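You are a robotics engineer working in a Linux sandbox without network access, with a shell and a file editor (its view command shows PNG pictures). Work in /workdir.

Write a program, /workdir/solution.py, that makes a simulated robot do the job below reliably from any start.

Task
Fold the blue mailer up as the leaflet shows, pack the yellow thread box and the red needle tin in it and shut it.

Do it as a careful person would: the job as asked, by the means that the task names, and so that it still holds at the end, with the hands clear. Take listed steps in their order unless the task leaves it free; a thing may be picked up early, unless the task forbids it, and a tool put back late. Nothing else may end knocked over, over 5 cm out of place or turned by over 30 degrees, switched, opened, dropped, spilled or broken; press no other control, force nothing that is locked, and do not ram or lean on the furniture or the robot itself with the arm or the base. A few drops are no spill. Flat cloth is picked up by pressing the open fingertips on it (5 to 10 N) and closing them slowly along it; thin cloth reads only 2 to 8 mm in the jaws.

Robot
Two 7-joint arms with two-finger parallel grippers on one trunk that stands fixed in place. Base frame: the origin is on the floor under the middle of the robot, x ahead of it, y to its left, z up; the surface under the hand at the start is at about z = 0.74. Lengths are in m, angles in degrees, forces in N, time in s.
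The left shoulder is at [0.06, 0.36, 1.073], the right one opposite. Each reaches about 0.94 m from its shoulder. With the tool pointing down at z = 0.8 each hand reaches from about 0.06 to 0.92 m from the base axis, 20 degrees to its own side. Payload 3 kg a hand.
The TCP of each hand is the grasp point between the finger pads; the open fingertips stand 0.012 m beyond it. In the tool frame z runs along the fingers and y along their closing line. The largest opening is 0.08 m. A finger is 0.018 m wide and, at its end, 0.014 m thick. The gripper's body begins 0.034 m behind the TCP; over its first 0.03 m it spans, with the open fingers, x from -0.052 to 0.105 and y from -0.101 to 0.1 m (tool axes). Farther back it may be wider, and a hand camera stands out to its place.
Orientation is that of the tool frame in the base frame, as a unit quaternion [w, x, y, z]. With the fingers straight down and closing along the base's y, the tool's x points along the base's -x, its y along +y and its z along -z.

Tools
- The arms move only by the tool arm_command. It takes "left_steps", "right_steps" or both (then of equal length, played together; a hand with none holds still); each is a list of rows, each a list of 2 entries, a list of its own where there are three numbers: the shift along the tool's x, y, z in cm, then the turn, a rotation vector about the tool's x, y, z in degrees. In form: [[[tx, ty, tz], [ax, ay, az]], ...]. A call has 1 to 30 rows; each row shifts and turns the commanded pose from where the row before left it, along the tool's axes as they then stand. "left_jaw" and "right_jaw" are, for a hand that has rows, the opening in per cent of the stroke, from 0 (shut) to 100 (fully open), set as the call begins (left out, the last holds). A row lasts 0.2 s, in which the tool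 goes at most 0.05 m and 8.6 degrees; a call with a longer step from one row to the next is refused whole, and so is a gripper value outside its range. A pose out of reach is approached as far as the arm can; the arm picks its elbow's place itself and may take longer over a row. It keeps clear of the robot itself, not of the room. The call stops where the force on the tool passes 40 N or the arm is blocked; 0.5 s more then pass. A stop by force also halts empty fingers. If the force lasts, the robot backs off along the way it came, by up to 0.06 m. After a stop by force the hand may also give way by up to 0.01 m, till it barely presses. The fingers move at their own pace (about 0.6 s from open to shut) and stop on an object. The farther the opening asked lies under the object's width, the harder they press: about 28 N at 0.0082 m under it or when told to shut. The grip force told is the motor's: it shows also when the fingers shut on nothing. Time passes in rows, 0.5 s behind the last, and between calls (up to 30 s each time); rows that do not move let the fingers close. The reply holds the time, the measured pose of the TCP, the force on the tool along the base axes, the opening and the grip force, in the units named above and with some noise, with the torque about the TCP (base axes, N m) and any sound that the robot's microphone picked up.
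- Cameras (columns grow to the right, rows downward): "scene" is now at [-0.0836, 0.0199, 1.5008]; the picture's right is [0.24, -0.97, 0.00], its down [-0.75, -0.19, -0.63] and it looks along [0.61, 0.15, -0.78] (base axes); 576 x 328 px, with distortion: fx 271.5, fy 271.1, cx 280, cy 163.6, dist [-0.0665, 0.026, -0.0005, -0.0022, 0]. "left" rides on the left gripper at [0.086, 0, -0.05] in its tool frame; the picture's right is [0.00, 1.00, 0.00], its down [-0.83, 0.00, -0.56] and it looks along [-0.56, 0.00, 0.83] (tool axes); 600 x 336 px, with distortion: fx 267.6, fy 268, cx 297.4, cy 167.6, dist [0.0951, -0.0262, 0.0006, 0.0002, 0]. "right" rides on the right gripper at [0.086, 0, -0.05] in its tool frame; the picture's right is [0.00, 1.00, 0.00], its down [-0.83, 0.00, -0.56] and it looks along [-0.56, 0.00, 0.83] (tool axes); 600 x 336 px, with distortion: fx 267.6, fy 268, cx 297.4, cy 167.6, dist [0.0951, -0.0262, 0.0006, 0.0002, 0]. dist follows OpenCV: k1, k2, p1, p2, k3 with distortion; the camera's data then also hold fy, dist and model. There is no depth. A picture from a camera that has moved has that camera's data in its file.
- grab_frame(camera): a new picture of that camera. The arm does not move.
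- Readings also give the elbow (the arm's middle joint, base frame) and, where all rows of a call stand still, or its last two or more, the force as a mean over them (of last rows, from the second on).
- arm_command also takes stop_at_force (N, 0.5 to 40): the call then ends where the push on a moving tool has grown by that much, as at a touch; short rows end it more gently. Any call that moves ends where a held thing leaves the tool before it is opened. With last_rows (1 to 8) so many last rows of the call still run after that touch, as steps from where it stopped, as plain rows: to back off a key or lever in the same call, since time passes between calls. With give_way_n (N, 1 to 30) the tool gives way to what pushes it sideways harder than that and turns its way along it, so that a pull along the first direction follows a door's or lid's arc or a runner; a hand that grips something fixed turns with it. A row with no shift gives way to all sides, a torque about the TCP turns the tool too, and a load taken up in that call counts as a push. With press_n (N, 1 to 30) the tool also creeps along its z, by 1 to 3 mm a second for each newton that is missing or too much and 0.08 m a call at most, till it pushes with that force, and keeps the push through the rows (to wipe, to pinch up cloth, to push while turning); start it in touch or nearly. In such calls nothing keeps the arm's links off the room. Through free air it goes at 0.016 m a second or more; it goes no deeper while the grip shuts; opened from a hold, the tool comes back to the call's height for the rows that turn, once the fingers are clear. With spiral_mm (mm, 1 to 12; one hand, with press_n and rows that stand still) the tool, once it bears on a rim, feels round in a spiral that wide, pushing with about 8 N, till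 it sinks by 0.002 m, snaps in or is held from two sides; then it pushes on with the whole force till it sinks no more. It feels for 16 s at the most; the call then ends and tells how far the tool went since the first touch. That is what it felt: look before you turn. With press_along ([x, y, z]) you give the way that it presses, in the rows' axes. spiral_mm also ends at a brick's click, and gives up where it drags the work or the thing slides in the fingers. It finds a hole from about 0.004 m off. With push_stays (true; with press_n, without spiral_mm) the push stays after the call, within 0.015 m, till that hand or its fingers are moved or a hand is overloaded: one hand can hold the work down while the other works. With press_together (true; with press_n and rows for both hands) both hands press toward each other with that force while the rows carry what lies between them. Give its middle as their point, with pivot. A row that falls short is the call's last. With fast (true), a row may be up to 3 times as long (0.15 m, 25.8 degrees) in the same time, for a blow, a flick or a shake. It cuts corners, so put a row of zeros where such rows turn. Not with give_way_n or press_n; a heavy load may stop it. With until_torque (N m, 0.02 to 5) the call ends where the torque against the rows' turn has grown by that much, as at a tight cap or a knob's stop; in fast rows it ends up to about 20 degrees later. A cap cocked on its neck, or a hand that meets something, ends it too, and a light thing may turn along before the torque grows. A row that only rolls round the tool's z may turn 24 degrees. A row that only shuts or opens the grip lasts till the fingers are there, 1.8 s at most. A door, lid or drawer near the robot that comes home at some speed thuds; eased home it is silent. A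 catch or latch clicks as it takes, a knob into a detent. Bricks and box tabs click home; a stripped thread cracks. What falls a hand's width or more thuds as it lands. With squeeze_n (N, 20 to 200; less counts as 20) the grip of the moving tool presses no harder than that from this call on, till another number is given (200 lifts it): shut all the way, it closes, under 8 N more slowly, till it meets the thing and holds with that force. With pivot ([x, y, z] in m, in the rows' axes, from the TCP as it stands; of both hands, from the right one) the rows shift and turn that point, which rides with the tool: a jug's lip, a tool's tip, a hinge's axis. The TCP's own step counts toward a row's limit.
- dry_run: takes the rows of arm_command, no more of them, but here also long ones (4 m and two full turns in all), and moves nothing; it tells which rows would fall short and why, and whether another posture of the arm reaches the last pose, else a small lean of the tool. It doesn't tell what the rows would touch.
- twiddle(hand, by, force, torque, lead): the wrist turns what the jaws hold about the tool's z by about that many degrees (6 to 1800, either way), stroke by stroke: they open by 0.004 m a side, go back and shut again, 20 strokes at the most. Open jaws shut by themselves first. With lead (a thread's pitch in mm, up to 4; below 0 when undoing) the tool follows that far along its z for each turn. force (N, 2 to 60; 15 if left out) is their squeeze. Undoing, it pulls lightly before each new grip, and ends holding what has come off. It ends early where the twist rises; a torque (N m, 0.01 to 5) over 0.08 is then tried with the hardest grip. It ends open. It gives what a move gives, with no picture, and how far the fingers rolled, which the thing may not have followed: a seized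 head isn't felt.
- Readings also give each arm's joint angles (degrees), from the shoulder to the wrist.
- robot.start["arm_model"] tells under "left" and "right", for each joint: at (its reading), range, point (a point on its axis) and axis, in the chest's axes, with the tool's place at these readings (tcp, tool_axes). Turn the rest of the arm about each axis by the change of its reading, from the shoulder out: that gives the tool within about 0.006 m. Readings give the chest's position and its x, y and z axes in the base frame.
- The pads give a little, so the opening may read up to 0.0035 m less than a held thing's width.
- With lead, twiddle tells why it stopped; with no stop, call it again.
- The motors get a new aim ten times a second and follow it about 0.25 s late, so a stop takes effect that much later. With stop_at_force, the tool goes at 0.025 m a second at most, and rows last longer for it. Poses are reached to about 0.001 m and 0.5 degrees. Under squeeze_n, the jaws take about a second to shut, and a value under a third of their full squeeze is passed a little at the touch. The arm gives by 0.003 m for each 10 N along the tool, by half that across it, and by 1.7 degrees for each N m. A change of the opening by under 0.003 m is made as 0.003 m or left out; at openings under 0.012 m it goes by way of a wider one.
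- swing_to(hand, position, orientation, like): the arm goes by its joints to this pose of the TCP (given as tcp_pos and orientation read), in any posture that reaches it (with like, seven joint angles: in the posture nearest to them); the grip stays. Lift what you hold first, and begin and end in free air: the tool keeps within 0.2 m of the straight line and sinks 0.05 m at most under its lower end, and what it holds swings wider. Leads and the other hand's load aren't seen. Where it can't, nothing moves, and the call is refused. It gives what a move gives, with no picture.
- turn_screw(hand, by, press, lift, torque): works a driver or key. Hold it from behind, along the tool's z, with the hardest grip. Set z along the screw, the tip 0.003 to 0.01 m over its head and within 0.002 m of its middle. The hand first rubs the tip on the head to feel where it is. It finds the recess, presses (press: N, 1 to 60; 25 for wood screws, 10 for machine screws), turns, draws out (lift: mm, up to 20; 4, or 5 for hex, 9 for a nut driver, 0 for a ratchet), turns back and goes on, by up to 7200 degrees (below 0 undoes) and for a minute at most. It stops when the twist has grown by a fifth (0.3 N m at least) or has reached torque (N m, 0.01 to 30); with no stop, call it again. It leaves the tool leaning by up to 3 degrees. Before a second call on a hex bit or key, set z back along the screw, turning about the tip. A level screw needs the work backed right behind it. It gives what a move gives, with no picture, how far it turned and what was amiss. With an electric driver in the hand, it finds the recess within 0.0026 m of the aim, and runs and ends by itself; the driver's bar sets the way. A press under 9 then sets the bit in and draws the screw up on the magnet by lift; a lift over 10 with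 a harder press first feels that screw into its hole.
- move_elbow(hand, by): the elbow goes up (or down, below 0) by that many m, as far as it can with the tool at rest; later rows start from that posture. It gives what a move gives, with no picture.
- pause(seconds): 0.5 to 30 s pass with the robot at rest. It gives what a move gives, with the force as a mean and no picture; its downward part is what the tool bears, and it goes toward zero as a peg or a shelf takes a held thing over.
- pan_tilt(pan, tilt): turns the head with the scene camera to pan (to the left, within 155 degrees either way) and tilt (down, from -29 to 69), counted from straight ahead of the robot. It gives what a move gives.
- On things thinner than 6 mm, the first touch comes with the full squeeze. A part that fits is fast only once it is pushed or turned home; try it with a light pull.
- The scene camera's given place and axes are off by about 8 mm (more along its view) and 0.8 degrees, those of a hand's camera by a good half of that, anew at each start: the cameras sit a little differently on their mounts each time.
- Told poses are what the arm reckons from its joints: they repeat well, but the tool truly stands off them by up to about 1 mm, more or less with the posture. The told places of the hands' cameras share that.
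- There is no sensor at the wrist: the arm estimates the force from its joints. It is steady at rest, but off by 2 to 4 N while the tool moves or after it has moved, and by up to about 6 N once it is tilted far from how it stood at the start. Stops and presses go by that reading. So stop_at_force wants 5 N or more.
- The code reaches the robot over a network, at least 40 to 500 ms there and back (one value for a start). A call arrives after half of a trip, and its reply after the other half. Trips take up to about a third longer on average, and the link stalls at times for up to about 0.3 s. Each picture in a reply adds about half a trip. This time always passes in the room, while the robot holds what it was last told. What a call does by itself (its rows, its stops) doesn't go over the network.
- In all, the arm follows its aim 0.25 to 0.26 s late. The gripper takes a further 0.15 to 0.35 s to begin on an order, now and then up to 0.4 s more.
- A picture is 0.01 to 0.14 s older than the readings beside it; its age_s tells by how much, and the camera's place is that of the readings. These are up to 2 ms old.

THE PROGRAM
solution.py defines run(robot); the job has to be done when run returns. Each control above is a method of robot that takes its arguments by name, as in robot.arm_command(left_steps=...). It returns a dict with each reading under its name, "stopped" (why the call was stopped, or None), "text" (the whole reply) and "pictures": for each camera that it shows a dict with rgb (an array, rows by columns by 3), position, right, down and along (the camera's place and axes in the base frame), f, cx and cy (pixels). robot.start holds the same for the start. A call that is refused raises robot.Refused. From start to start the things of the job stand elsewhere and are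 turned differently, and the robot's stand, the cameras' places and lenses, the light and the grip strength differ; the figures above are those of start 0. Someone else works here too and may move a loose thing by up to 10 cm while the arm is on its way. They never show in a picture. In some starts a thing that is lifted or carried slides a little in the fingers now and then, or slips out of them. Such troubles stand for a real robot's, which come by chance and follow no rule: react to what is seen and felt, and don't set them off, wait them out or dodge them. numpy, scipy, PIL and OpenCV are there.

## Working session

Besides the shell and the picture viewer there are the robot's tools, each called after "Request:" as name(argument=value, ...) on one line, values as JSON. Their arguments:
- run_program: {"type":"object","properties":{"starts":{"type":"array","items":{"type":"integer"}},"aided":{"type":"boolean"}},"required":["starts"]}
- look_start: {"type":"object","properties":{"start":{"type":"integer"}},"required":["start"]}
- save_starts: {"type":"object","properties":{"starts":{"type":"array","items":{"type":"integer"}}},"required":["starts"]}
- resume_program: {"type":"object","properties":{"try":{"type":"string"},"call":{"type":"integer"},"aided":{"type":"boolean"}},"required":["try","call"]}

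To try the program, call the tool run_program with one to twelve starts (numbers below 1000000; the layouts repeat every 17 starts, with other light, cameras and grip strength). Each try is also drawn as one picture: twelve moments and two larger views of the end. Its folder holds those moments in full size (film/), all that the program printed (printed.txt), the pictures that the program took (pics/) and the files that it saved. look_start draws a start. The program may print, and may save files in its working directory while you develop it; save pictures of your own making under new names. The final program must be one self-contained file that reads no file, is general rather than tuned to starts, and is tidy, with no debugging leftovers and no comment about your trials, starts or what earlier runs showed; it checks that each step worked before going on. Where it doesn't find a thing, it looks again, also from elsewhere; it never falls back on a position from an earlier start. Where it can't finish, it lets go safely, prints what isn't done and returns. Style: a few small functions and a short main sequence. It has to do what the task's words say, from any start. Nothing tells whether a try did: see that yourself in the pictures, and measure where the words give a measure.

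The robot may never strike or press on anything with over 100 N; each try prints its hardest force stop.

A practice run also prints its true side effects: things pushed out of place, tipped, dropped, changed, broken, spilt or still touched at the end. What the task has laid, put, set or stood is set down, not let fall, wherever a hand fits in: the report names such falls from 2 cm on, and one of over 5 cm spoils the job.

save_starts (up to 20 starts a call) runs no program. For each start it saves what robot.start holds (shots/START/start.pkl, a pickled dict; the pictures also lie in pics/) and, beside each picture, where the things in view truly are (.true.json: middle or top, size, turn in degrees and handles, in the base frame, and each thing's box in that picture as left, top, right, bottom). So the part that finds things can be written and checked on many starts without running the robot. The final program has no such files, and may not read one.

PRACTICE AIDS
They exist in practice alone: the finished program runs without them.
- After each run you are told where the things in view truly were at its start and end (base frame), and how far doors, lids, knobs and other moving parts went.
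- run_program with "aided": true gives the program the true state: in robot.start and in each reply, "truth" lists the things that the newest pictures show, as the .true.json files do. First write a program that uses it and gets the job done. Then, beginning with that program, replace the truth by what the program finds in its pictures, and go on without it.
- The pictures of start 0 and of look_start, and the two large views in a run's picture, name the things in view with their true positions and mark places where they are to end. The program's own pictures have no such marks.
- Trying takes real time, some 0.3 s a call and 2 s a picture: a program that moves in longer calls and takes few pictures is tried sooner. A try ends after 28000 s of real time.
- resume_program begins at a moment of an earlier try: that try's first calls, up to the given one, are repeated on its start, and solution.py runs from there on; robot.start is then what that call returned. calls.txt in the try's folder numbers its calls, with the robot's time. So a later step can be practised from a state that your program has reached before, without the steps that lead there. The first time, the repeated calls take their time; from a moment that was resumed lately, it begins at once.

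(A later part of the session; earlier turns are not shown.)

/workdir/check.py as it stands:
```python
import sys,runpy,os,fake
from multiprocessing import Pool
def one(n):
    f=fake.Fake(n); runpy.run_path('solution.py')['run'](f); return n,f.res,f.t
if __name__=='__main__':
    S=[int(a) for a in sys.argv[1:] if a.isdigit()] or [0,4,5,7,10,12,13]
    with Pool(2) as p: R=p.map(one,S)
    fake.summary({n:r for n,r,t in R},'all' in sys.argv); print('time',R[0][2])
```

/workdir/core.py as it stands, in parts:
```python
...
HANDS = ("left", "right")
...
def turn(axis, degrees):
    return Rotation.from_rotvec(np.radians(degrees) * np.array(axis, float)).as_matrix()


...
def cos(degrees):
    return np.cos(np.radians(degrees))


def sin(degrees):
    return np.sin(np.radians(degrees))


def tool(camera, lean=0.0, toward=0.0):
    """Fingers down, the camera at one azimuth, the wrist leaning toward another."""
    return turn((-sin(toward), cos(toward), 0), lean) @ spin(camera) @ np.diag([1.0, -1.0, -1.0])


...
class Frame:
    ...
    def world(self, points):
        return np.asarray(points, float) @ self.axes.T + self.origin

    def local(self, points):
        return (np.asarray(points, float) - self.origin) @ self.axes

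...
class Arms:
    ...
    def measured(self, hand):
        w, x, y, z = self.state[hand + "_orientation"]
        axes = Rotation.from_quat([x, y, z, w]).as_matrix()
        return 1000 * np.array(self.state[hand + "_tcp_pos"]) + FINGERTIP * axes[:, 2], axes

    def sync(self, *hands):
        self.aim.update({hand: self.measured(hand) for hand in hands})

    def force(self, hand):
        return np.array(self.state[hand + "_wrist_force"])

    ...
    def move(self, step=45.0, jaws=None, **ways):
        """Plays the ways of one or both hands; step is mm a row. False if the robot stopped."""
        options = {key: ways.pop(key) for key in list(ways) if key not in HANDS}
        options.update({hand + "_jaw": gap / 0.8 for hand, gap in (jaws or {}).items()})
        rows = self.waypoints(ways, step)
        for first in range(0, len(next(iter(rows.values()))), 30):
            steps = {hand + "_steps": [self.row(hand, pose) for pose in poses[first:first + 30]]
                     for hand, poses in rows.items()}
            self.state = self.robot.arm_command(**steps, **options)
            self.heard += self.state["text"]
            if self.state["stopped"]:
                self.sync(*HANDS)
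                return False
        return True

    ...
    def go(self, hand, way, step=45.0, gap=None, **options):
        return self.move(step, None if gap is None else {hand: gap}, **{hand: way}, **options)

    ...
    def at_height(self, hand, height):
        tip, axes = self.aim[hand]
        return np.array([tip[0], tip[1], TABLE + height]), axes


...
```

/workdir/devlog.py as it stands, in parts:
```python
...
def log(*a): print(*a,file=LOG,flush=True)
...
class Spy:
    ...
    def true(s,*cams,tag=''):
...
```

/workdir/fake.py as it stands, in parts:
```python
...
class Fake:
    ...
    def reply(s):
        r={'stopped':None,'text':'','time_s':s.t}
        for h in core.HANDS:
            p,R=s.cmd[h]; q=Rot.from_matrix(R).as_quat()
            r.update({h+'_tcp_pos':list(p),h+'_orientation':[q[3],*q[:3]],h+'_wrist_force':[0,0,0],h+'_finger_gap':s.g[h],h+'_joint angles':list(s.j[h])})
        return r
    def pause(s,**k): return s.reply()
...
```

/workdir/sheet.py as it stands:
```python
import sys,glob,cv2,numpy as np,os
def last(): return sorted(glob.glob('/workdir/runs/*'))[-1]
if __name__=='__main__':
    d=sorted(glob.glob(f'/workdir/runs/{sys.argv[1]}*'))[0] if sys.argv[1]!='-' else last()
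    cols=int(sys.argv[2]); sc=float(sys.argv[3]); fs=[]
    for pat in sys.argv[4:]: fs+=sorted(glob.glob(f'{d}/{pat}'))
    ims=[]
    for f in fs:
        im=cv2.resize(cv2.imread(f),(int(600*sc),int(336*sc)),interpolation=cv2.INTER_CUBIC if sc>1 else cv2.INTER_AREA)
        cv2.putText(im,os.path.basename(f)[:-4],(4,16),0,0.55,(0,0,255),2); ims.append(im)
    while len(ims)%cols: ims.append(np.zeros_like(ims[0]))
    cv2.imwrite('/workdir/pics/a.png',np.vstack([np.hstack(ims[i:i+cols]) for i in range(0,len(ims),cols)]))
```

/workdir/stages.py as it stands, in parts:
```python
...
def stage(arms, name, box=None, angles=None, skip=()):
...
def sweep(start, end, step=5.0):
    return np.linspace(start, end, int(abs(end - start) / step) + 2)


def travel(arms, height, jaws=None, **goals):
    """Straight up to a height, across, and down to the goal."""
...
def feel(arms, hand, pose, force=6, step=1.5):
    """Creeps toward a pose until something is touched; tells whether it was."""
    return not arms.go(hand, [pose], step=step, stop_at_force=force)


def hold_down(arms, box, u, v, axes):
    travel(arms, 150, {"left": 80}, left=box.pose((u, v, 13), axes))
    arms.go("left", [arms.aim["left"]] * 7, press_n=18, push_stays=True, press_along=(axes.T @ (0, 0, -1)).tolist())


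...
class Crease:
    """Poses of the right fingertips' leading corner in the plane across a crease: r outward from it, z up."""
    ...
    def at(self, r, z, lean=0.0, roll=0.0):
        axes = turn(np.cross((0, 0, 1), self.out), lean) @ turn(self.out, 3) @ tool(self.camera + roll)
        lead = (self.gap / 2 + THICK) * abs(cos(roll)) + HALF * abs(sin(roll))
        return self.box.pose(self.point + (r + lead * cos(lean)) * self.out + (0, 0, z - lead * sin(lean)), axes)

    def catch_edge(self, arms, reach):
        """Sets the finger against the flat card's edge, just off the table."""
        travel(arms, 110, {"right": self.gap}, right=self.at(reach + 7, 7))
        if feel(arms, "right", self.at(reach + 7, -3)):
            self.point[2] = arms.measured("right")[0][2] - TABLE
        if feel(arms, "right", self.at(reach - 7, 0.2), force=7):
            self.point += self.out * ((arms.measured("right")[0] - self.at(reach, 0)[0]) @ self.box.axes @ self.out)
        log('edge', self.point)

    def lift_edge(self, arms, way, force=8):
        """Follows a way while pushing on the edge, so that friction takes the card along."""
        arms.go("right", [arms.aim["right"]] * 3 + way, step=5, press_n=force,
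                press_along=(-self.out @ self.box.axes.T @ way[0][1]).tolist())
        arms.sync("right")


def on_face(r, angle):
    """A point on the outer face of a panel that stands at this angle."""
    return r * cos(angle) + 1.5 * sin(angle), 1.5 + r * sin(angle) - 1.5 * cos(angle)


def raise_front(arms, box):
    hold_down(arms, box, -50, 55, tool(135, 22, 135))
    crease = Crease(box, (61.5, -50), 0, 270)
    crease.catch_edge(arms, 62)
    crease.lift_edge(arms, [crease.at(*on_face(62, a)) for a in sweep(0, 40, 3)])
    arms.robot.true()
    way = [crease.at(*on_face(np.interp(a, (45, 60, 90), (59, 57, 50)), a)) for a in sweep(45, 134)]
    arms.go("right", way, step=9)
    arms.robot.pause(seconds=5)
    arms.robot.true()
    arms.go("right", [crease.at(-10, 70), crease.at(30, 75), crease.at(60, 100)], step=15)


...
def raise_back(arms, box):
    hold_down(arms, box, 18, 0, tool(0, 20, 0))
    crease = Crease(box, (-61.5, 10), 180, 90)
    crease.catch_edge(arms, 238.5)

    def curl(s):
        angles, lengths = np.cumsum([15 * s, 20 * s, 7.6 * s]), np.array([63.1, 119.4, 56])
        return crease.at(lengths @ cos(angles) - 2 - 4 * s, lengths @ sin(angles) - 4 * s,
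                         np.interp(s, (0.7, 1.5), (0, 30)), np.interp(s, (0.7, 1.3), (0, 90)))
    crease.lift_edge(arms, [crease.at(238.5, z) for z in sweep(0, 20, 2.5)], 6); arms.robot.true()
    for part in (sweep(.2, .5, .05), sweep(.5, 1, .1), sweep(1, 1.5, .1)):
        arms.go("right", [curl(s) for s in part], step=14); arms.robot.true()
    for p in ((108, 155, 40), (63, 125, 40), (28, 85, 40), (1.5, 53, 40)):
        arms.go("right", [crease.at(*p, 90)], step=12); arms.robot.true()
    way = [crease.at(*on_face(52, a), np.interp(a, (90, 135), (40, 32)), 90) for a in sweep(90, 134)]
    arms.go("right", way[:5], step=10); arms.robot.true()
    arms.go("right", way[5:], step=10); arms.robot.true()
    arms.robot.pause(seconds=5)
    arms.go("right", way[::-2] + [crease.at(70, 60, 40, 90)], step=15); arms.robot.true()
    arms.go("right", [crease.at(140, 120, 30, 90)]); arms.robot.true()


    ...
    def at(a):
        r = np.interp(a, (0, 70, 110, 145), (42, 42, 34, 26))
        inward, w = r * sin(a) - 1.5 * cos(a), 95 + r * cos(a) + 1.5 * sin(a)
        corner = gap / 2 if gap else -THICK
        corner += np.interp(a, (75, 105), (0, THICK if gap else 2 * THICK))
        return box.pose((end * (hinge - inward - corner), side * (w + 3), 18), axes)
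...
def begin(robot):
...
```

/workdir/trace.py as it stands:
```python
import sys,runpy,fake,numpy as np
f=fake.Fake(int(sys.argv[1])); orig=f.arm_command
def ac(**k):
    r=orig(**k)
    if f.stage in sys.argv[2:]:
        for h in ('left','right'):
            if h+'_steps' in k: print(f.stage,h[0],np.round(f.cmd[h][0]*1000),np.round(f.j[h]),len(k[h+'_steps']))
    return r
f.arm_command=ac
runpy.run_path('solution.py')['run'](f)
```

```bash
cd /workdir
cp exp.py exp_back.py
cat > exp.py <<'EOF'


def run(robot):
    robot, arms, look, box, L = begin(robot)
    stage(arms, 'front', box)
    travel(arms, 150, {"left": 80}, left=box.pose((-35, 0, 13), tool(180, 20, 180)))
    arms.go("left", [arms.aim["left"]] * 7, press_n=25, push_stays=True, press_along=(tool(180, 20, 180).T @ (0, 0, -1)).tolist())
    box = look(box); robot.frame = box
    robot.verbose = False
    V = 20
    axes = turn((1, 0, 0), 3) @ tool(270)
    pose = lambda r, z: (box.world((61.5 + r + 13.5, V, z)), box.axes @ axes)
    arms.go('right', [arms.at_height('right', 140), pose(70, 140), pose(70, 7)], gap=0)
    feel(arms, 'right', pose(70, -3))
    z0 = box.local(arms.measured('right')[0])[2]
    for name, side, first, grow, step in (('pos2+3', 3, 2, 3, 5), ('pos3+0', 3, 3, 0, 5), ('flat2+3', 0, 2, 3, 5), ('press', 3, 0, 0, 5), ('slow', 3, 2, 3, 2)):
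        axes = turn((1, 0, 0), side) @ tool(270)
        for off in (-0.3, 0.4, 1.0):
            z = z0 + off - (0 if side else 0.2)
            arms.go('right', [pose(68, z0 + 4), pose(66, z)], step=3)
            ok = arms.go('right', [pose(62 - first, z)], step=2)
            p, f = box.local(arms.measured('right')[0]), arms.force('right') @ box.axes
            way = [pose(62 * cos(a) + 1.5 * sin(a) - first - grow * a / 25, z + 61 * sin(a)) for a in sweep(0, 25, 4.2)]
            if name == 'press':
                arms.go('right', [way[0]] * 5 + way, step=step, press_n=10, press_along=(axes.T @ (-1, 0, 0)).tolist())
            else:
                arms.go('right', way, step=step)
            log(name, 'z0 %.1f' % z0, 'off', off, ok, p, f, box.local(arms.measured('right')[0]), arms.force('right') @ box.axes)
            box = robot.true()
            flat = tool(270, 8, 90)
            arms.sync('right')
            arms.go('right', [pose(70, 28), pose(70, 45), box.pose((112, V, 45), flat), box.pose((112, V, 9), flat)], step=15)
            arms.go('right', [box.pose((112, V, 4), flat)], step=2)
            arms.go('right', [box.pose((112, V, 15), flat), pose(70, 15)], step=15)
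            arms.sync('right')
    robot.true()
EOF
cat core.py devlog.py stages.py exp.py > solution.py; OMP_NUM_THREADS=1 python3 check.py 8 2>&1 | tail -3
```

```text
    raise self._value
AttributeError: 'NoneType' object has no attribute 'world'
```

```bash
cd /workdir; sed -i 's/            box = robot.true()$/            box = robot.true() or box/' exp.py; cat core.py devlog.py stages.py exp.py > solution.py; OMP_NUM_THREADS=1 python3 check.py 8 2>&1 | tail -3
```

```text
front          hands=-40(s8)
time 195.39999999999995
```

Request:
run_program(starts=[8], aided=true)

```text
start 8: the program ran to its end; ended at 196 s after 112 calls; force stops 0; side effects: none; picture: runs/023_start8/film.png
truly, at the start (base frame, m): blue mailer middle [0.589, -0.159, 0.741], turned 85.0 degrees; yellow thread box middle [0.545, 0.286, 0.754], turned 113.0 degrees; blue mailer inside top [0.585, -0.159, 0.743], turned 85.0 degrees; red needle tin middle [0.626, 0.325, 0.753], turned 120.0 degrees; mailer leaflet middle [0.328, 0.241, 0.873], turned 93.0 degrees; blue mailer front wall middle [0.681, -0.166, 0.741], turned to 0.0 degrees (shut 90.0, open 0.0); blue mailer back wall middle [0.496, -0.152, 0.741], turned to -0.0 degrees (shut 90.0, open 0.0); blue mailer left outer wall middle [0.578, -0.289, 0.741], turned to 0.0 degrees (shut 90.0, open 0.0); blue mailer left front ear middle [0.67, -0.288, 0.741], turned to -0.0 degrees (shut 90.0, open 0.0); blue mailer right outer wall middle [0.599, -0.029, 0.741], turned to 0.0 degrees (shut 90.0, open 0.0); blue mailer left wall top middle [0.576, -0.323, 0.741], turned to 0.0 degrees (shut 90.0, open 0.0); blue mailer left back ear middle [0.488, -0.274, 0.741], turned to 0.0 degrees (shut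 90.0, open 0.0); posting tray middle [0.586, 0.305, 0.746], turned 116.0 degrees; blue mailer right front ear middle [0.69, -0.044, 0.741], turned to -0.0 degrees (shut 90.0, open 0.0); blue mailer right back ear middle [0.507, -0.03, 0.741], turned to 0.0 degrees (shut 90.0, open 0.0); blue mailer right wall top middle [0.602, 0.005, 0.741], turned to 0.0 degrees (shut 90.0, open 0.0)
truly, at the end (base frame, m): blue mailer middle [0.526, -0.156, 0.742], turned 86.0 degrees; yellow thread box middle [0.545, 0.286, 0.754], turned 113.0 degrees; blue mailer inside top [0.522, -0.156, 0.743], turned 86.0 degrees; red needle tin middle [0.626, 0.325, 0.753], turned 120.0 degrees; blue mailer front wall middle [0.619, -0.162, 0.742], turned to -0.0 degrees (shut 90.0, open 0.0); blue mailer right outer wall middle [0.535, -0.027, 0.742], turned to -0.0 degrees (shut 90.0, open 0.0); blue mailer right front ear middle [0.626, -0.04, 0.742], turned to 0.0 degrees (shut 90.0, open 0.0); blue mailer right wall top middle [0.537, 0.008, 0.742], turned to -0.0 degrees (shut 90.0, open 0.0); blue mailer right back ear middle [0.443, -0.029, 0.742], turned to 0.0 degrees (shut 90.0, open 0.0); blue mailer right inner wall middle [0.539, 0.042, 0.742], turned to -0.0 degrees (shut 90.0, open 0.0); blue mailer left front ear middle [0.61, -0.284, 0.742], turned to 0.0 degrees (shut 90.0, open 0.0); blue mailer back wall middle [0.433, -0.151, 0.742], turned to -0.0 degrees (shut 90.0, open 0.0); blue mailer right lid wing middle [0.348, -0.035, 0.742], turned to 0.0 degrees (shut 90.0, open 0.0); blue mailer left outer wall middle [0.518, -0.286, 0.742], turned to -0.0 degrees (shut 90.0, open 0.0); blue mailer lid middle [0.342, -0.145, 0.741], turned to 0.0 degrees (shut 90.0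, open 0.0); blue mailer left wall top middle [0.516, -0.321, 0.742], turned to -0.0 degrees (shut 90.0, open 0.0)
truly, parts that move: blue mailer front wall turns from 90 (shut) to 0 (open) degrees: 0 at the start, 0 to 0 on the way, -0 at the end; blue mailer back wall turns from 90 (shut) to 0 (open) degrees: -0 at the start, -0 to -0 on the way, -0 at the end; blue mailer left outer wall turns from 90 (shut) to 0 (open) degrees: 0 at the start, 0 to 0 on the way, -0 at the end; blue mailer left front ear turns from 90 (shut) to 0 (open) degrees: -0 at the start, -0 to -0 on the way, 0 at the end; blue mailer right outer wall turns from 90 (shut) to 0 (open) degrees: 0 at the start, 0 to 0 on the way, -0 at the end; blue mailer left wall top turns from 90 (shut) to 0 (open) degrees: 0 at the start, 0 to 0 on the way, -0 at the end; blue mailer left back ear turns from 90 (shut) to 0 (open) degrees: 0 at the start, 0 to 0 on the way, 0 at the end; blue mailer right front ear turns from 90 (shut) to 0 (open) degrees: -0 at the start, -0 to -0 on the way, 0 at the end
```

```bash
cd /workdir; cat $(ls -d runs/* | tail -1)/log.txt | tail -n +5 | cut -c1-200
```

```text
  4 TRUE look [0. 0. 1.] dyaw 0 tilt 0 
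pos2+3 z0 1.1 off -0.3 True [135.3  19.4   1.1] [1.7 1.  0.2] [127.3  19.6  26.8] [ 0.8 -1.1 -0.6]
 10 TRUE  [-4.  -0.3  2. ] dyaw 0 tilt 0 
pos2+3 z0 1.1 off 0.4 True [135.2  19.8   1.2] [1.2 1.7 0.6] [127.2  19.8  26.5] [ 0.8  1.3 -1.6]
 17 TRUE  [-7.  -0.6  2. ] dyaw 0 tilt 0 
pos2+3 z0 1.1 off 1.0 True [135.3  19.8   2.7] [1.5 0.5 0.1] [127.   19.9  28.8] [ 1.9  1.2 -2.2]
 24 TRUE  [-10.   -0.9   2. ] dyaw 0 tilt 0 
pos3+0 z0 1.1 off -0.3 True [134.4  20.    1.5] [0.7 0.8 0.4] [129.5  19.7  26.8] [-0.2  0.5 -0.7]
 31 TRUE  [-13.   -1.1   2. ] dyaw 0 tilt 0 
pos3+0 z0 1.1 off 0.4 True [133.9  19.6   1.6] [ 1.  -0.4 -0.8] [128.8  19.5  27.4] [ 1.3  0.3 -1. ]
 38 TRUE  [-17.   -0.5   2. ] dyaw 0 tilt 0 
pos3+0 z0 1.1 off 1.0 True [134.5  19.7   2.7] [ 3.2 -0.3  0.6] [128.6  19.6  28.2] [0.9 0.7 0.2]
 45 TRUE  [-20.   -0.7   2. ] dyaw 0 tilt 0 
flat2+3 z0 1.1 off -0.3 True [134.8  19.1   1.1] [ 2.  -0.1  0.1] [127.4  19.5  26.6] [ 1.2 -0.3 -2.5]
 52 TRUE  [-23.  -1.   2.] dyaw 1 tilt 0 
flat2+3 z0 1.1 off 0.4 True [134.7  19.7   1.2] [ 0.9 -0.  -0.5] [126.7  19.6  27.1] [ 0.8  0.1 -2.2]
 59 TRUE  [-27.   -1.4   2. ] dyaw 1 tilt 0 
flat2+3 z0 1.1 off 1.0 True [135.2  20.4   2.6] [2.1 1.7 0.4] [126.8  20.2  27.9] [ 0.2  0.7 -2.5]
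 66 TRUE  [-30.   -1.6   2. ] dyaw 1 tilt 0 
press z0 1.1 off -0.3 True [137.1  20.3   0.7] [4.7 1.3 2.9] [123.7  19.6  25.9] [ 1.6  0.  -2.2]
 73 TRUE  [-36.9  -2.2   2. ] dyaw 1 tilt 0 
press z0 1.1 off 0.4 True [137.6  20.2   1.3] [ 2.6  0.7 -0.2] [119.3  19.7  27.3] [ 0.9  0.8 -0.5]
 80 TRUE  [-45.   -1.9   2. ] dyaw 1 tilt 0 
press z0 1.1 off 1.0 True [137.8  19.    2.1] [ 1.4  0.9 -1.3] [118.   18.2  28.1] [0.8 1.6 0. ]
 87 TRUE  [-54.   -2.7   2. ] dyaw 1 tilt 0 
slow z0 1.1 off -0.3 True [134.7  18.9   0.7] [2.1 2.7 0.2] [127.   19.5  26.7] [ 1.2  0.5 -0.7]
 94 TRUE  [-57.  -3.   2.] dyaw 1 tilt 0 
slow z0 1.1 off 0.4 True [135.3  19.9   1.6] [ 1.2  2.9 -0.4] [127.6  19.3  27.7] [ 0.2  0.7 -4. ]
101 TRUE  [-58.9  -3.1   2. ] dyaw 1 tilt 0 
slow z0 1.1 off 1.0 True [134.9  20.3   1.5] [ 1.3  0.6 -1. ] [126.6  20.4  28.2] [-0.7  0.2 -1. ]
108 TRUE  [-63.   -2.5   2. ] dyaw 1 tilt 0 
112 TRUE  [-63.   -2.5   2. ] dyaw 1 tilt 0 
```

```bash
cd /workdir; head -4 runs/023_start8/log.txt; ls runs/023_start8/film | head -20; python3 sheet.py 023 2 1 'film/01*' 'film/05*' 'film/00*' 2>&1 | tail -1; cat runs/023_start8/joints.txt | head -3; python3 trace.py 8 front | head -4
```

```text
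  1 TRUE look [ 589. -159.    1.] dyaw -5 tilt 0 
== front
  2    3s L -71.3,106.3,174.1 f-0,0,1 g80.0 
  3    5s L -74.3,106.5,135.4 f0,-1,2 g80.0 
00_0s.png
01_16s.png
02_32s.png
03_48s.png
04_60s.png
05_77s.png
06_88s.png
07_104s.png
08_117s.png
09_144s.png
10_175s.png
11_196s.png
2 left 25.2 19.2 17.2 119.8 -26.0 32.9 58.4
3 left 26.9 23.2 14.9 120.3 -29.7 28.7 61.9
front l [ 550. -154.  763.] [ 40.  50.   8.  94. -44.  27.  77.] 14
front l [ 550. -154.  763.] [ 40.  50.   8.  94. -44.  27.  77.] 7
front r [ 735. -151.  759.] [  4.  54.  15.  86. -14.  41. -61.] 18
front r [ 735. -151.  749.] [  5.  55.  15.  86. -14.  40. -61.] 7
```

View /workdir/runs/023_start8/film.png

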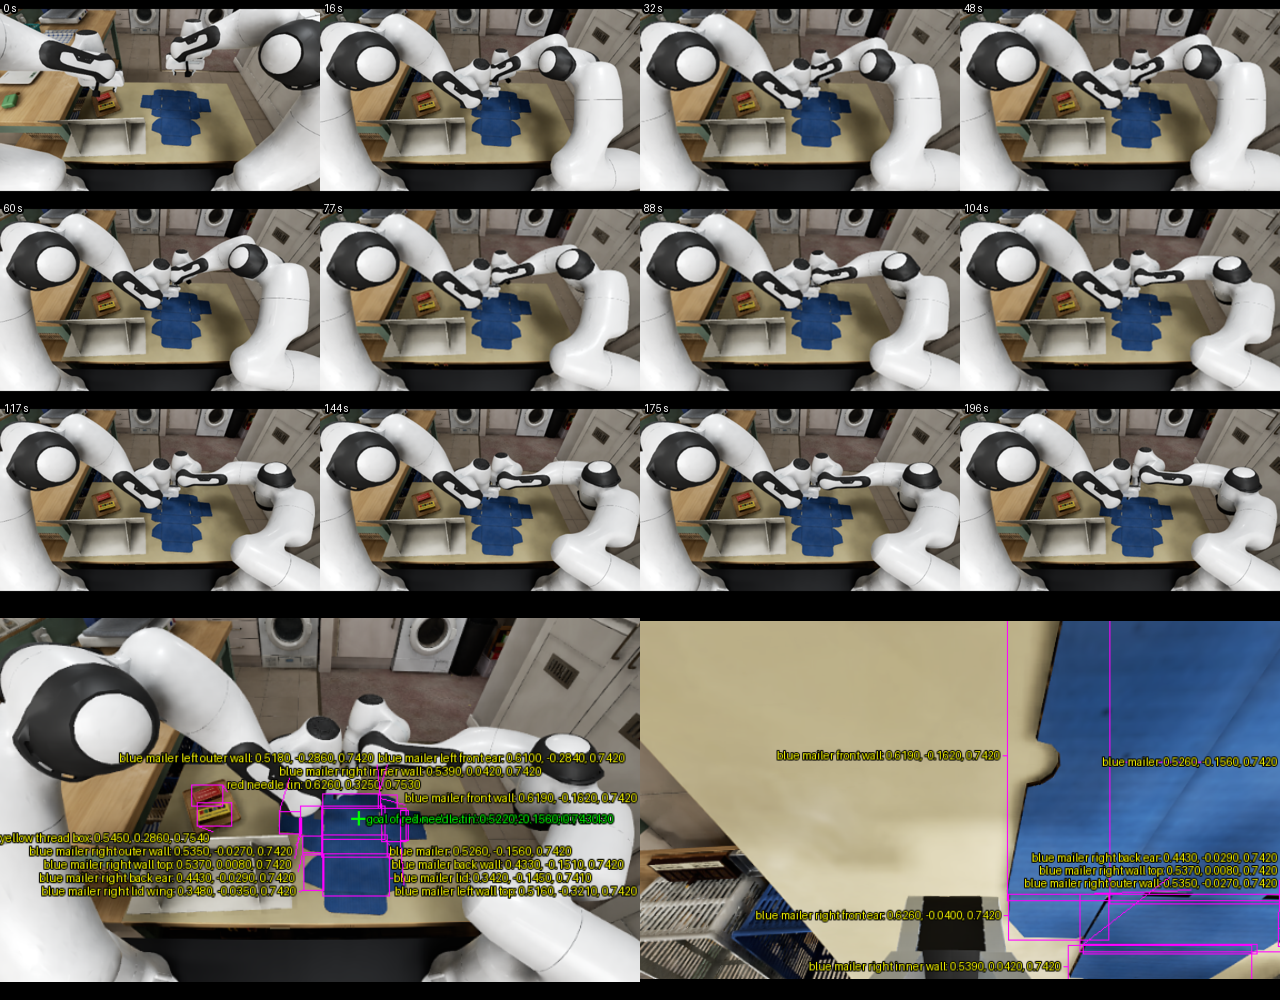

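```bash
cd /workdir
python3 - <<'EOF'
s=open('core.py').read()
s=s.replace('''            if self.state["stopped"]:
                self.sync(*HANDS)
                return False
''','''            off = max(np.linalg.norm(self.measured(hand)[0] - self.aim[hand][0]) for hand in rows)
            if self.state["stopped"] or off > 10 and "press_n" not in options:
                if not self.state["stopped"]: log('SHORT', off, self.state["text"][-300:])
                self.sync(*HANDS)
                return False
''')
open('core.py','w').write(s)
s=open('exp.py').read()
s=s.replace("    travel(arms, 150, {\"left\": 80}, left","    arms.go('right', [box.pose((160, -60, 200), tool(270))])\n    travel(arms, 150, {\"left\": 80}, left")
s=s.replace("    robot.verbose = False\n","    robot.verbose = False\n    if arms.force('left')[2] < 15: return\n")
open('exp.py','w').write(s)
s=open('fake.py').read()
s=s.replace("h+'_wrist_force':[0,0,0]","h+'_wrist_force':[0,0,20]")
open('fake.py','w').write(s)
EOF
cat core.py devlog.py stages.py exp.py > solution.py; OMP_NUM_THREADS=1 python3 check.py 8 all 2>&1 | tail -3
```

```text
front          Rerr=-0(s8) Rlim=45(s8) Rj4=85(s8) Rleaf=217(s8) Rtab=41(s8) hands=-37(s8) Lerr=-0(s8) Llim=26(s8) Lj4=94(s8) Lleaf=62(s8) Ltab=33(s8)
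time 196.39999999999995
```

```bash
cd /workdir
python3 - <<'EOF'
s=open('exp.py').read()
s=s.replace("left=box.pose((-35, 0, 13), tool(180, 20, 180))","left=box.pose((-45, 50, 13), tool(135, 22, 135))").replace("tool(180, 20, 180).T","tool(135, 22, 135).T")
s=s.replace("V = 20","V = -35")
s=s.replace("(('pos2+3', 3, 2, 3, 5), ('pos3+0', 3, 3, 0, 5), ('flat2+3', 0, 2, 3, 5), ('press', 3, 0, 0, 5), ('slow', 3, 2, 3, 2))","(('pos3+2', 3, 3, 2, 5), ('pos5+2', 3, 5, 2, 5), ('neg4+2', -3, 4, 2, 5), ('flat4+2', 0, 4, 2, 5))")
open('exp.py','w').write(s)
EOF
cat core.py devlog.py stages.py exp.py > solution.py; OMP_NUM_THREADS=1 python3 check.py 8 all 2>&1 | tail -3
```

```text
front          Rerr=-0(s8) Rlim=47(s8) Rj4=90(s8) Rleaf=240(s8) Rtab=41(s8) hands=32(s8) Lerr=-0(s8) Llim=26(s8) Lj4=111(s8) Lleaf=42(s8) Ltab=30(s8)
time 155.8
```

Request:
run_program(starts=[8], aided=true)

```text
start 8: the program ran to its end; ended at 146 s after 92 calls; force stops 0; side effects: mend box is still touched; mend box back is still touched; picture: runs/024_start8/film.png
truly, at the start (base frame, m): blue mailer middle [0.589, -0.159, 0.741], turned 85.0 degrees; yellow thread box middle [0.545, 0.286, 0.754], turned 113.0 degrees; blue mailer inside top [0.585, -0.159, 0.743], turned 85.0 degrees; red needle tin middle [0.626, 0.325, 0.753], turned 120.0 degrees; mailer leaflet middle [0.328, 0.241, 0.873], turned 93.0 degrees; blue mailer front wall middle [0.681, -0.166, 0.741], turned to 0.0 degrees (shut 90.0, open 0.0); blue mailer back wall middle [0.496, -0.152, 0.741], turned to -0.0 degrees (shut 90.0, open 0.0); blue mailer left outer wall middle [0.578, -0.289, 0.741], turned to 0.0 degrees (shut 90.0, open 0.0); blue mailer left front ear middle [0.67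, -0.288, 0.741], turned to -0.0 degrees (shut 90.0, open 0.0); blue mailer right outer wall middle [0.599, -0.029, 0.741], turned to 0.0 degrees (shut 90.0, open 0.0); blue mailer left wall top middle [0.576, -0.323, 0.741], turned to 0.0 degrees (shut 90.0, open 0.0); blue mailer left back ear middle [0.488, -0.274, 0.741], turned to 0.0 degrees (shut 90.0, open 0.0); posting tray middle [0.586, 0.305, 0.746], turned 116.0 degrees; blue mailer right front ear middle [0.69, -0.044, 0.741], turned to -0.0 degrees (shut 90.0, open 0.0); blue mailer right back ear middle [0.507, -0.03, 0.741], turned to 0.0 degrees (shut 90.0, open 0.0); blue mailer right wall top middle [0.602, 0.005, 0.741], turned to 0.0 degrees (shut 90.0, open 0.0)
truly, at the end (base frame, m): blue mailer middle [0.588, -0.162, 0.741], turned 84.0 degrees; yellow thread box middle [0.545, 0.286, 0.754], turned 113.0 degrees; blue mailer inside top [0.584, -0.162, 0.743], turned 84.0 degrees; red needle tin middle [0.626, 0.325, 0.753], turned 120.0 degrees; blue mailer front wall middle [0.68, -0.172, 0.746], turned to 8.3 degrees (shut 90.0, open 0.0); blue mailer back wall middle [0.495, -0.153, 0.741], turned to -0.0 degrees (shut 90.0, open 0.0); blue mailer right back ear middle [0.509, -0.031, 0.742], turned to 0.0 degrees (shut 90.0, open 0.0); blue mailer right outer wall middle [0.601, -0.033, 0.742], turned to 0.0 degrees (shut 90.0, open 0.0); blue mailer left front ear middle [0.666, -0.293, 0.746], turned to 0.0 degrees (shut 90.0, open 0.0); blue mailer right wall top middle [0.604, 0.002, 0.742], turned to -0.0 degrees (shut 90.0, open 0.0); blue mailer lid middle [0.404, -0.144, 0.741], turned to 0.0 degrees (shut 90.0, open 0.0); blue mailer right lid wing middle [0.414, -0.034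, 0.742], turned to 0.0 degrees (shut 90.0, open 0.0); blue mailer right inner wall middle [0.608, 0.036, 0.742], turned to -0.0 degrees (shut 90.0, open 0.0); blue mailer right front ear middle [0.691, -0.05, 0.746], turned to 0.0 degrees (shut 90.0, open 0.0); blue mailer left outer wall middle [0.575, -0.292, 0.742], turned to 0.0 degrees (shut 90.0, open 0.0); blue mailer left back ear middle [0.484, -0.275, 0.742], turned to 0.0 degrees (shut 90.0, open 0.0)
truly, parts that move: blue mailer front wall turns from 90 (shut) to 0 (open) degrees: 0 at the start, 0 to 33.5 on the way, 8.3 at the end; blue mailer back wall turns from 90 (shut) to 0 (open) degrees: -0 at the start, -0 to 0.1 on the way, -0 at the end; blue mailer left outer wall turns from 90 (shut) to 0 (open) degrees: 0 at the start, 0 to 0 on the way, 0 at the end; blue mailer left front ear turns from 90 (shut) to 0 (open) degrees: -0 at the start, -0 to -0 on the way, 0 at the end; blue mailer right outer wall turns from 90 (shut) to 0 (open) degrees: 0 at the start, 0 to 0 on the way, 0 at the end; blue mailer left wall top turns from 90 (shut) to 0 (open) degrees: 0 at the start, 0 to 0 on the way, -0 at the end; blue mailer left back ear turns from 90 (shut) to 0 (open) degrees: 0 at the start, 0 to 0 on the way, 0 at the end; blue mailer right front ear turns from 90 (shut) to 0 (open) degrees: -0 at the start, -0 to -0 on the way, 0 at the end
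```

```bash
cd /workdir; cat $(ls -d runs/* | tail -1)/log.txt | tail -n +3 | cut -c1-200
```

```text
  2    3s R 160.2,-59.8,199.8 f2,0,-1 g80.0 
  3    7s L -43.9,50.2,12.5 f-1,1,1 g80.0 
  4    9s L -43.7,50.2,6.0 f-7,6,24 g80.0 
  5 TRUE look [0. 0. 1.] dyaw 0 tilt 0 
pos3+2 z0 1.1 off -0.3 True [137.4 -35.2   1.7] [ 8.5  1.2 -1.1] [131.  -36.5  27.4] [ 9.9 -1.8 -3.2]
 11 TRUE  [-0.9 -1.1  2. ] dyaw 0 tilt 0 F=25
pos3+2 z0 1.1 off 0.4 True [136.6 -36.    3.3] [7.  2.3 0.7] [129.3 -36.4  26.8] [ 5.4  0.3 -3.5]
 18 TRUE  [-0.8 -2.1  2. ] dyaw 0 tilt 0 F=30
pos3+2 z0 1.1 off 1.0 True [136.3 -34.7   4.2] [ 6.7  0.7 -0.1] [128.3 -35.1  28. ] [ 3.5  1.7 -4.2]
 25 TRUE  [-0.8 -2.1  2. ] dyaw 0 tilt 0 F=32
pos5+2 z0 1.1 off -0.3 True [135.8 -34.7   3.2] [ 7.8  2.7 -1.2] [127.  -35.2  27.2] [ 5.8  0.7 -3.8]
 32 TRUE  [-0.8 -2.1  2. ] dyaw 0 tilt 0 F=34
pos5+2 z0 1.1 off 0.4 True [135.6 -35.4   2.9] [ 9.9 -0.2  0.3] [126.7 -35.8  27.3] [7.9 1.  0. ]
 39 TRUE  [-0.7 -3.1  1. ] dyaw 0 tilt 0 F=33
pos5+2 z0 1.1 off 1.0 True [135.4 -35.6   4.1] [9.5 2.7 0.8] [126.6 -35.7  27.4] [ 5.2  1.2 -3.5]
 46 TRUE  [-0.7 -3.1  2. ] dyaw -1 tilt 0 F=33
neg4+2 z0 1.1 off -0.3 True [136.  -34.8   2.9] [ 8.7  0.1 -0.6] [127.4 -35.1  26.9] [ 7.3  0.9 -3.3]
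 53 TRUE  [-0.7 -3.1  2. ] dyaw -1 tilt 0 F=33
neg4+2 z0 1.1 off 0.4 True [135.9 -34.3   3.6] [10.   2.2 -0.7] [127.1 -34.5  27.4] [ 6.7  1.4 -3.4]
 60 TRUE  [-0.7 -3.1  2. ] dyaw -1 tilt 0 F=33
neg4+2 z0 1.1 off 1.0 True [135.7 -34.7   3.9] [ 7.5  1.5 -0.8] [127.  -35.1  27.7] [ 5.4  1.  -3.1]
 67 TRUE  [-0.7 -3.1  2. ] dyaw -1 tilt 0 F=33
flat4+2 z0 1.1 off -0.3 True [135.9 -35.5   1.3] [ 9.4  0.2 -0.2] [128.  -35.4  26. ] [ 5.6  1.6 -3.1]
 74 TRUE  [-0.7 -3.1  2. ] dyaw -1 tilt 0 F=32
flat4+2 z0 1.1 off 0.4 True [136.1 -35.    2.7] [ 7.8  2.  -0.6] [128.  -35.4  26.5] [ 5.3  0.6 -2. ]
 81 TRUE  [-0.7 -3.1  2. ] dyaw -1 tilt 0 F=32
flat4+2 z0 1.1 off 1.0 True [136.2 -35.3   4.9] [ 6.5  0.8 -0.5] [127.8 -35.8  27.6] [ 7.2  0.7 -3.4]
 88 TRUE  [-0.7 -3.1  2. ] dyaw -1 tilt 0 F=32
 92 TRUE  [-0.7 -3.1  1. ] dyaw -1 tilt 0 F=8
```

```bash
cd /workdir; python3 - <<'EOF'
s=open('stages.py').read()
a=s.index('    def lift_edge'); b=s.index('def on_face')
s=s[:a].rstrip()+'\n\n\n'+s[b:]
s=s.replace('''self.at(reach - 7, 0.2), force=7)''','''self.at(reach - 7, -0.2), force=7)''')
a=s.index('    crease.lift_edge(arms, [crease.at(*on_face(62'); b=s.index('    arms.robot.pause(seconds=5)')
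s=s[:a]+'''    arms.go("right", [crease.at(57.5, -0.6)], step=2)
    way = []
    for a in sweep(0, 134, 4):
        r, z = on_face(np.interp(a, (50, 90), (61, 50)), a)
        way.append(crease.at(r - np.interp(a, (0, 25, 50, 70), (3.5, 5, 4, 0)), z - 0.6))
    arms.go("right", way, step=7)
'''+s[b:]
s=s.replace("hold_down(arms, box, -50, 55, tool(135, 22, 135))\n    crease = Crease(box, (61.5, -50), 0, 270)","hold_down(arms, box, -45, 50, tool(135, 22, 135))\n    crease = Crease(box, (61.5, -45), 0, 270)")
s=s.replace("press_n=18","press_n=24")
s=s.replace('''    crease.lift_edge(arms, [crease.at(238.5, z) for z in sweep(0, 20, 2.5)], 6); arms.robot.true()
    for part in (sweep(.2, .5, .05),''','''    arms.go("right", [crease.at(236, -0.6)], step=2)
    for part in (sweep(0, .2, .025), sweep(.2, .5, .05),''')
s=s.replace("lengths @ cos(angles) - 2 - 4 * s, lengths @ sin(angles) - 4 * s,","lengths @ cos(angles) - np.interp(s, (0, .2, 1.5), (2.5, 5, 8)), lengths @ sin(angles) - 0.6 - 3 * s,")
open('stages.py','w').write(s)
EOF
cp exp_back.py exp.py; cat core.py devlog.py stages.py exp.py > solution.py; OMP_NUM_THREADS=1 python3 check.py 8 2>&1 | tail -4
```

```text
front          hands=18(s8)
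carry         
back           hands=21(s8)
time 91.39999999999999
```

Request:
run_program(starts=[8], aided=true)

```text
start 8: the program ran to its end; ended at 103 s after 53 calls; force stops 1, the hardest at 41 N; side effects: mend box is still touched; picture: runs/025_start8/film.png
truly, at the start (base frame, m): blue mailer middle [0.589, -0.159, 0.741], turned 85.0 degrees; yellow thread box middle [0.545, 0.286, 0.754], turned 113.0 degrees; blue mailer inside top [0.585, -0.159, 0.743], turned 85.0 degrees; red needle tin middle [0.626, 0.325, 0.753], turned 120.0 degrees; mailer leaflet middle [0.328, 0.241, 0.873], turned 93.0 degrees; blue mailer front wall middle [0.681, -0.166, 0.741], turned to 0.0 degrees (shut 90.0, open 0.0); blue mailer back wall middle [0.496, -0.152, 0.741], turned to -0.0 degrees (shut 90.0, open 0.0); blue mailer left outer wall middle [0.578, -0.289, 0.741], turned to 0.0 degrees (shut 90.0, open 0.0); blue mailer left front ear middle [0.67, -0.288, 0.741], turned to -0.0 degrees (shut 90.0, open 0.0); blue mailer right outer wall middle [0.599, -0.029, 0.741], turned to 0.0 degrees (shut 90.0, open 0.0); blue mailer left wall top middle [0.576, -0.323, 0.741], turned to 0.0 degrees (shut 90.0, open 0.0); blue mailer left back ear middle [0.488, -0.274, 0.741], turned to 0.0 degrees (shut 90.0, open 0.0); posting tray middle [0.586, 0.305, 0.746], turned 116.0 degrees; blue mailer right front ear middle [0.69, -0.044, 0.741], turned to -0.0 degrees (shut 90.0, open 0.0); blue mailer right back ear middle [0.507, -0.03, 0.741], turned to 0.0 degrees (shut 90.0, open 0.0); blue mailer right wall top middle [0.602, 0.005, 0.741], turned to 0.0 degrees (shut 90.0, open 0.0)
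truly, at the end (base frame, m): blue mailer middle [0.543, -0.123, 0.742], turned -160.0 degrees; yellow thread box middle [0.545, 0.286, 0.754], turned 113.0 degrees; blue mailer inside top [0.545, -0.127, 0.743], turned -160.0 degrees; red needle tin middle [0.626, 0.325, 0.753], turned 120.0 degrees; blue mailer front wall middle [0.52, -0.058, 0.772], turned to 75.0 degrees (shut 90.0, open 0.0); blue mailer back wall middle [0.575, -0.211, 0.741], turned to -0.0 degrees (shut 90.0, open 0.0); blue mailer lid middle [0.606, -0.297, 0.745], turned to 3.3 degrees (shut 90.0, open 0.0); blue mailer tuck flap middle [0.635, -0.379, 0.75], turned to 0.7 degrees (shut 90.0, open 0.0); blue mailer right outer wall middle [0.421, -0.167, 0.742], turned to 0.2 degrees (shut 90.0, open 0.0); blue mailer right front ear middle [0.405, -0.1, 0.771], turned to -0.0 degrees (shut 90.0, open 0.0); blue mailer left outer wall middle [0.666, -0.079, 0.742], turned to 0.4 degrees (shut 90.0, open 0.0); blue mailer left front ear middle [0.635, -0.017, 0.771], turned to -0.0 degrees (shut 90.0, open 0.0); blue mailer right lid wing middle [0.502, -0.335, 0.745], turned to -0.0 degrees (shut 90.0, open 0.0); blue mailer right back ear middle [0.459, -0.251, 0.742], turned to 0.1 degrees (shut 90.0, open 0.0); blue mailer right wall top middle [0.388, -0.179, 0.742], turned to -0.0 degrees (shut 90.0, open 0.0); blue mailer left back ear middle [0.69, -0.168, 0.742], turned to 0.8 degrees (shut 90.0, open 0.0)
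truly, parts that move: blue mailer front wall turns from 90 (shut) to 0 (open) degrees: 0 at the start, 0 to 130.2 on the way, 75 at the end; blue mailer back wall turns from 90 (shut) to 0 (open) degrees: -0 at the start, -0 to 8.8 on the way, -0 at the end; blue mailer left outer wall turns from 90 (shut) to 0 (open) degrees: 0 at the start, 0 to 0.4 on the way, 0.4 at the end; blue mailer left front ear turns from 90 (shut) to 0 (open) degrees: -0 at the start, -0 to -0 on the way, -0 at the end; blue mailer right outer wall turns from 90 (shut) to 0 (open) degrees: 0 at the start, 0 to 0.2 on the way, 0.2 at the end; blue mailer left wall top turns from 90 (shut) to 0 (open) degrees: 0 at the start, 0 to 0 on the way, -0 at the end; blue mailer left back ear turns from 90 (shut) to 0 (open) degrees: 0 at the start, 0 to 0.8 on the way, 0.8 at the end; blue mailer right front ear turns from 90 (shut) to 0 (open) degrees: -0 at the start, -0 to -0 on the way, -0 at the end
```

```bash
cd /workdir; cat $(ls -d runs/* | tail -1)/log.txt | cut -c1-200
```

```text
  1 TRUE look [ 589. -159.    1.] dyaw -5 tilt 0 
== front
  2    3s L -45.2,50.0,12.6 f1,-1,1 g80.0 
  3    6s L -43.3,49.6,6.0 f-6,4,25 g80.0 
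  4   10s L -43.2,49.5,6.0 f-6,4,25 g80.0 R 143.9,-44.0,7.5 f0,0,1 g0.0 
  5   13s L -43.2,49.5,6.0 f-5,3,24 g80.0 R 143.9,-44.6,1.1 f1,-0,3 g0.0 STOP row 7 (right hand): changed by as much as was asked
  6   14s L -43.2,49.4,6.0 f-5,4,25 g80.0 R 138.9,-44.9,1.2 f4,-2,1 g0.0 STOP row 6 (right hand): changed by as much as was asked
edge [ 63.4 -45.    1.1]
  7   16s L -43.4,49.4,6.0 f-5,4,25 g80.0 R 137.5,-45.7,1.9 f11,-2,1 g0.0 
  8   22s L -43.6,49.2,6.0 f-5,4,25 g80.0 R 58.5,-44.6,50.3 f3,-1,3 g0.0 
  9   24s L -43.6,49.2,6.0 f-5,4,25 g80.0 R 43.5,-44.6,41.3 f2,-0,5 g0.0 
 11 TRUE  [ 0.2 -2.   1. ] dyaw 0 tilt 0 F=130
 12   32s L -43.5,49.1,6.0 f-5,4,25 g80.0 R 136.3,-44.6,101.1 f0,1,-2 g0.0 
 13   33s L -44.0,50.8,38.2 f-0,-0,-0 g80.0 
SHORT 12.959015858027612 ght_joint angles: [-1.5, 38.6, 15.0, 97.6, -8.5, 44.5, -68.7]
right_elbow: [0.3201, -0.3461, 1.27]
left joints allow a turn about the tool's z of: [250.0, -170.0]
chest position: [0.0, 0.0001, 1.0728]
chest axes: [[1.0, 0.0, 0.0], [0.0, 1.0, 0.0001], [0.0, -0.0001, 1.0]]
head pan, tilt: [-0.4, 48.3]
 14   36s L -0.6,351.0,310.1 f-1,-1,1 g80.0 
 15 TRUE look [ 0.2 -2.   2. ] dyaw 0 tilt 0 F=75
== carry
 16   43s R 68.7,-35.3,32.3 f-0,1,0 g59.8 
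 17   44s R 63.7,-35.0,32.6 f1,0,0 g2.9 
 18   50s R -43.3,100.5,32.4 f-0,-1,-0 g2.9 
 19   53s R -43.7,99.8,31.8 f-0,-0,-2 g49.9 
 20   54s R -43.8,99.9,129.9 f2,-0,-1 g49.9 
 21 TRUE look [-48.8  29.9   2. ] dyaw 115 tilt 0 F=75
== back
 22   57s R -250.1,49.9,130.2 f-1,-1,0 g49.9 
 23   60s L 17.8,0.7,13.5 f-0,1,1 g80.0 
 24   62s L 17.8,0.3,5.7 f7,5,24 g80.0 
 25   65s L 17.6,0.3,5.7 f7,5,24 g80.0 R -319.9,10.3,8.1 f2,1,0 g0.0 
 26   67s L 17.6,0.3,5.7 f7,5,24 g80.0 R -320.3,10.1,1.0 f1,-1,3 g0.0 STOP row 6 (right hand): changed by as much as was asked
 27   69s L 17.6,0.2,5.7 f7,5,24 g80.0 R -315.1,10.7,1.0 f-2,-3,3 g0.0 STOP row 7 (right hand): changed by as much as was asked
edge [-63.1  10.    1. ]
 28   70s L 17.6,0.2,5.7 f7,5,24 g80.0 R -315.0,10.8,1.0 f-5,-2,2 g0.0 
 29   73s L 17.6,0.2,5.7 f7,5,24 g80.0 R -313.1,10.4,26.1 f-9,-2,-2 g0.0 
 30 TRUE  [-0.3 -0.9  1. ] dyaw 0 tilt 0 F=75 B=3 Lid=4
 31   75s L 17.6,0.2,5.7 f7,5,24 g80.0 R -304.0,10.9,64.6 f-12,1,1 g0.0 
 32 TRUE  [-0.3 -0.9  1. ] dyaw 0 tilt 0 F=75 B=5 Lid=12 Tuck=6
 33   78s R -291.2,9.7,96.4 f-1,-0,0 g0.0 STOP row 7 (left hand): passed its limit at 41 N 
 34 TRUE  [ 4.7 -1.7  2. ] dyaw 0 tilt 1 F=75 B=9 Lid=15 Tuck=4
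 35   81s R -217.6,8.9,160.3 f-1,-1,-2 g0.0 
 36 TRUE  [ 3.8 -1.4  2. ] dyaw 0 tilt 0 F=75 Lid=3
 37   83s R -176.7,9.5,149.7 f-2,-0,-1 g0.0 
 38 TRUE  [ 3.8 -1.4  2. ] dyaw 0 tilt 0 F=75 Lid=3
 39   85s R -132.0,9.4,119.2 f-1,-0,-0 g0.0 
 40 TRUE  [ 3.8 -1.4  2. ] dyaw 0 tilt 0 F=75 Lid=3
 41   87s R -96.6,10.4,79.0 f-1,-0,0 g0.0 
 42 TRUE  [ 3.8 -1.4  2. ] dyaw 0 tilt 0 F=75 Lid=3
 43   89s R -70.7,10.2,47.0 f-2,-1,1 g0.0 
 44 TRUE  [ 3.8 -1.4  2. ] dyaw 0 tilt 0 F=75 Lid=3
 45   90s R -54.4,9.7,45.5 f-2,-0,0 g0.0 
 46 TRUE  [ 3.8 -1.4  2. ] dyaw 0 tilt 0 F=75 Lid=3
 47   92s R -35.2,9.9,34.5 f-2,-1,-1 g0.0 
 48 TRUE  [ 3.8 -1.4  2. ] dyaw 0 tilt 0 F=75 Lid=3
 50  101s R -139.1,9.9,53.9 f0,-1,0 g0.0 
 51 TRUE  [ 3.8 -1.4  2. ] dyaw 0 tilt 0 F=75 Lid=3
 52  102s R -209.9,9.5,116.4 f1,-2,-0 g0.0 
 53 TRUE  [ 3.8 -1.4  2. ] dyaw 0 tilt 0 F=75 Lid=3
```

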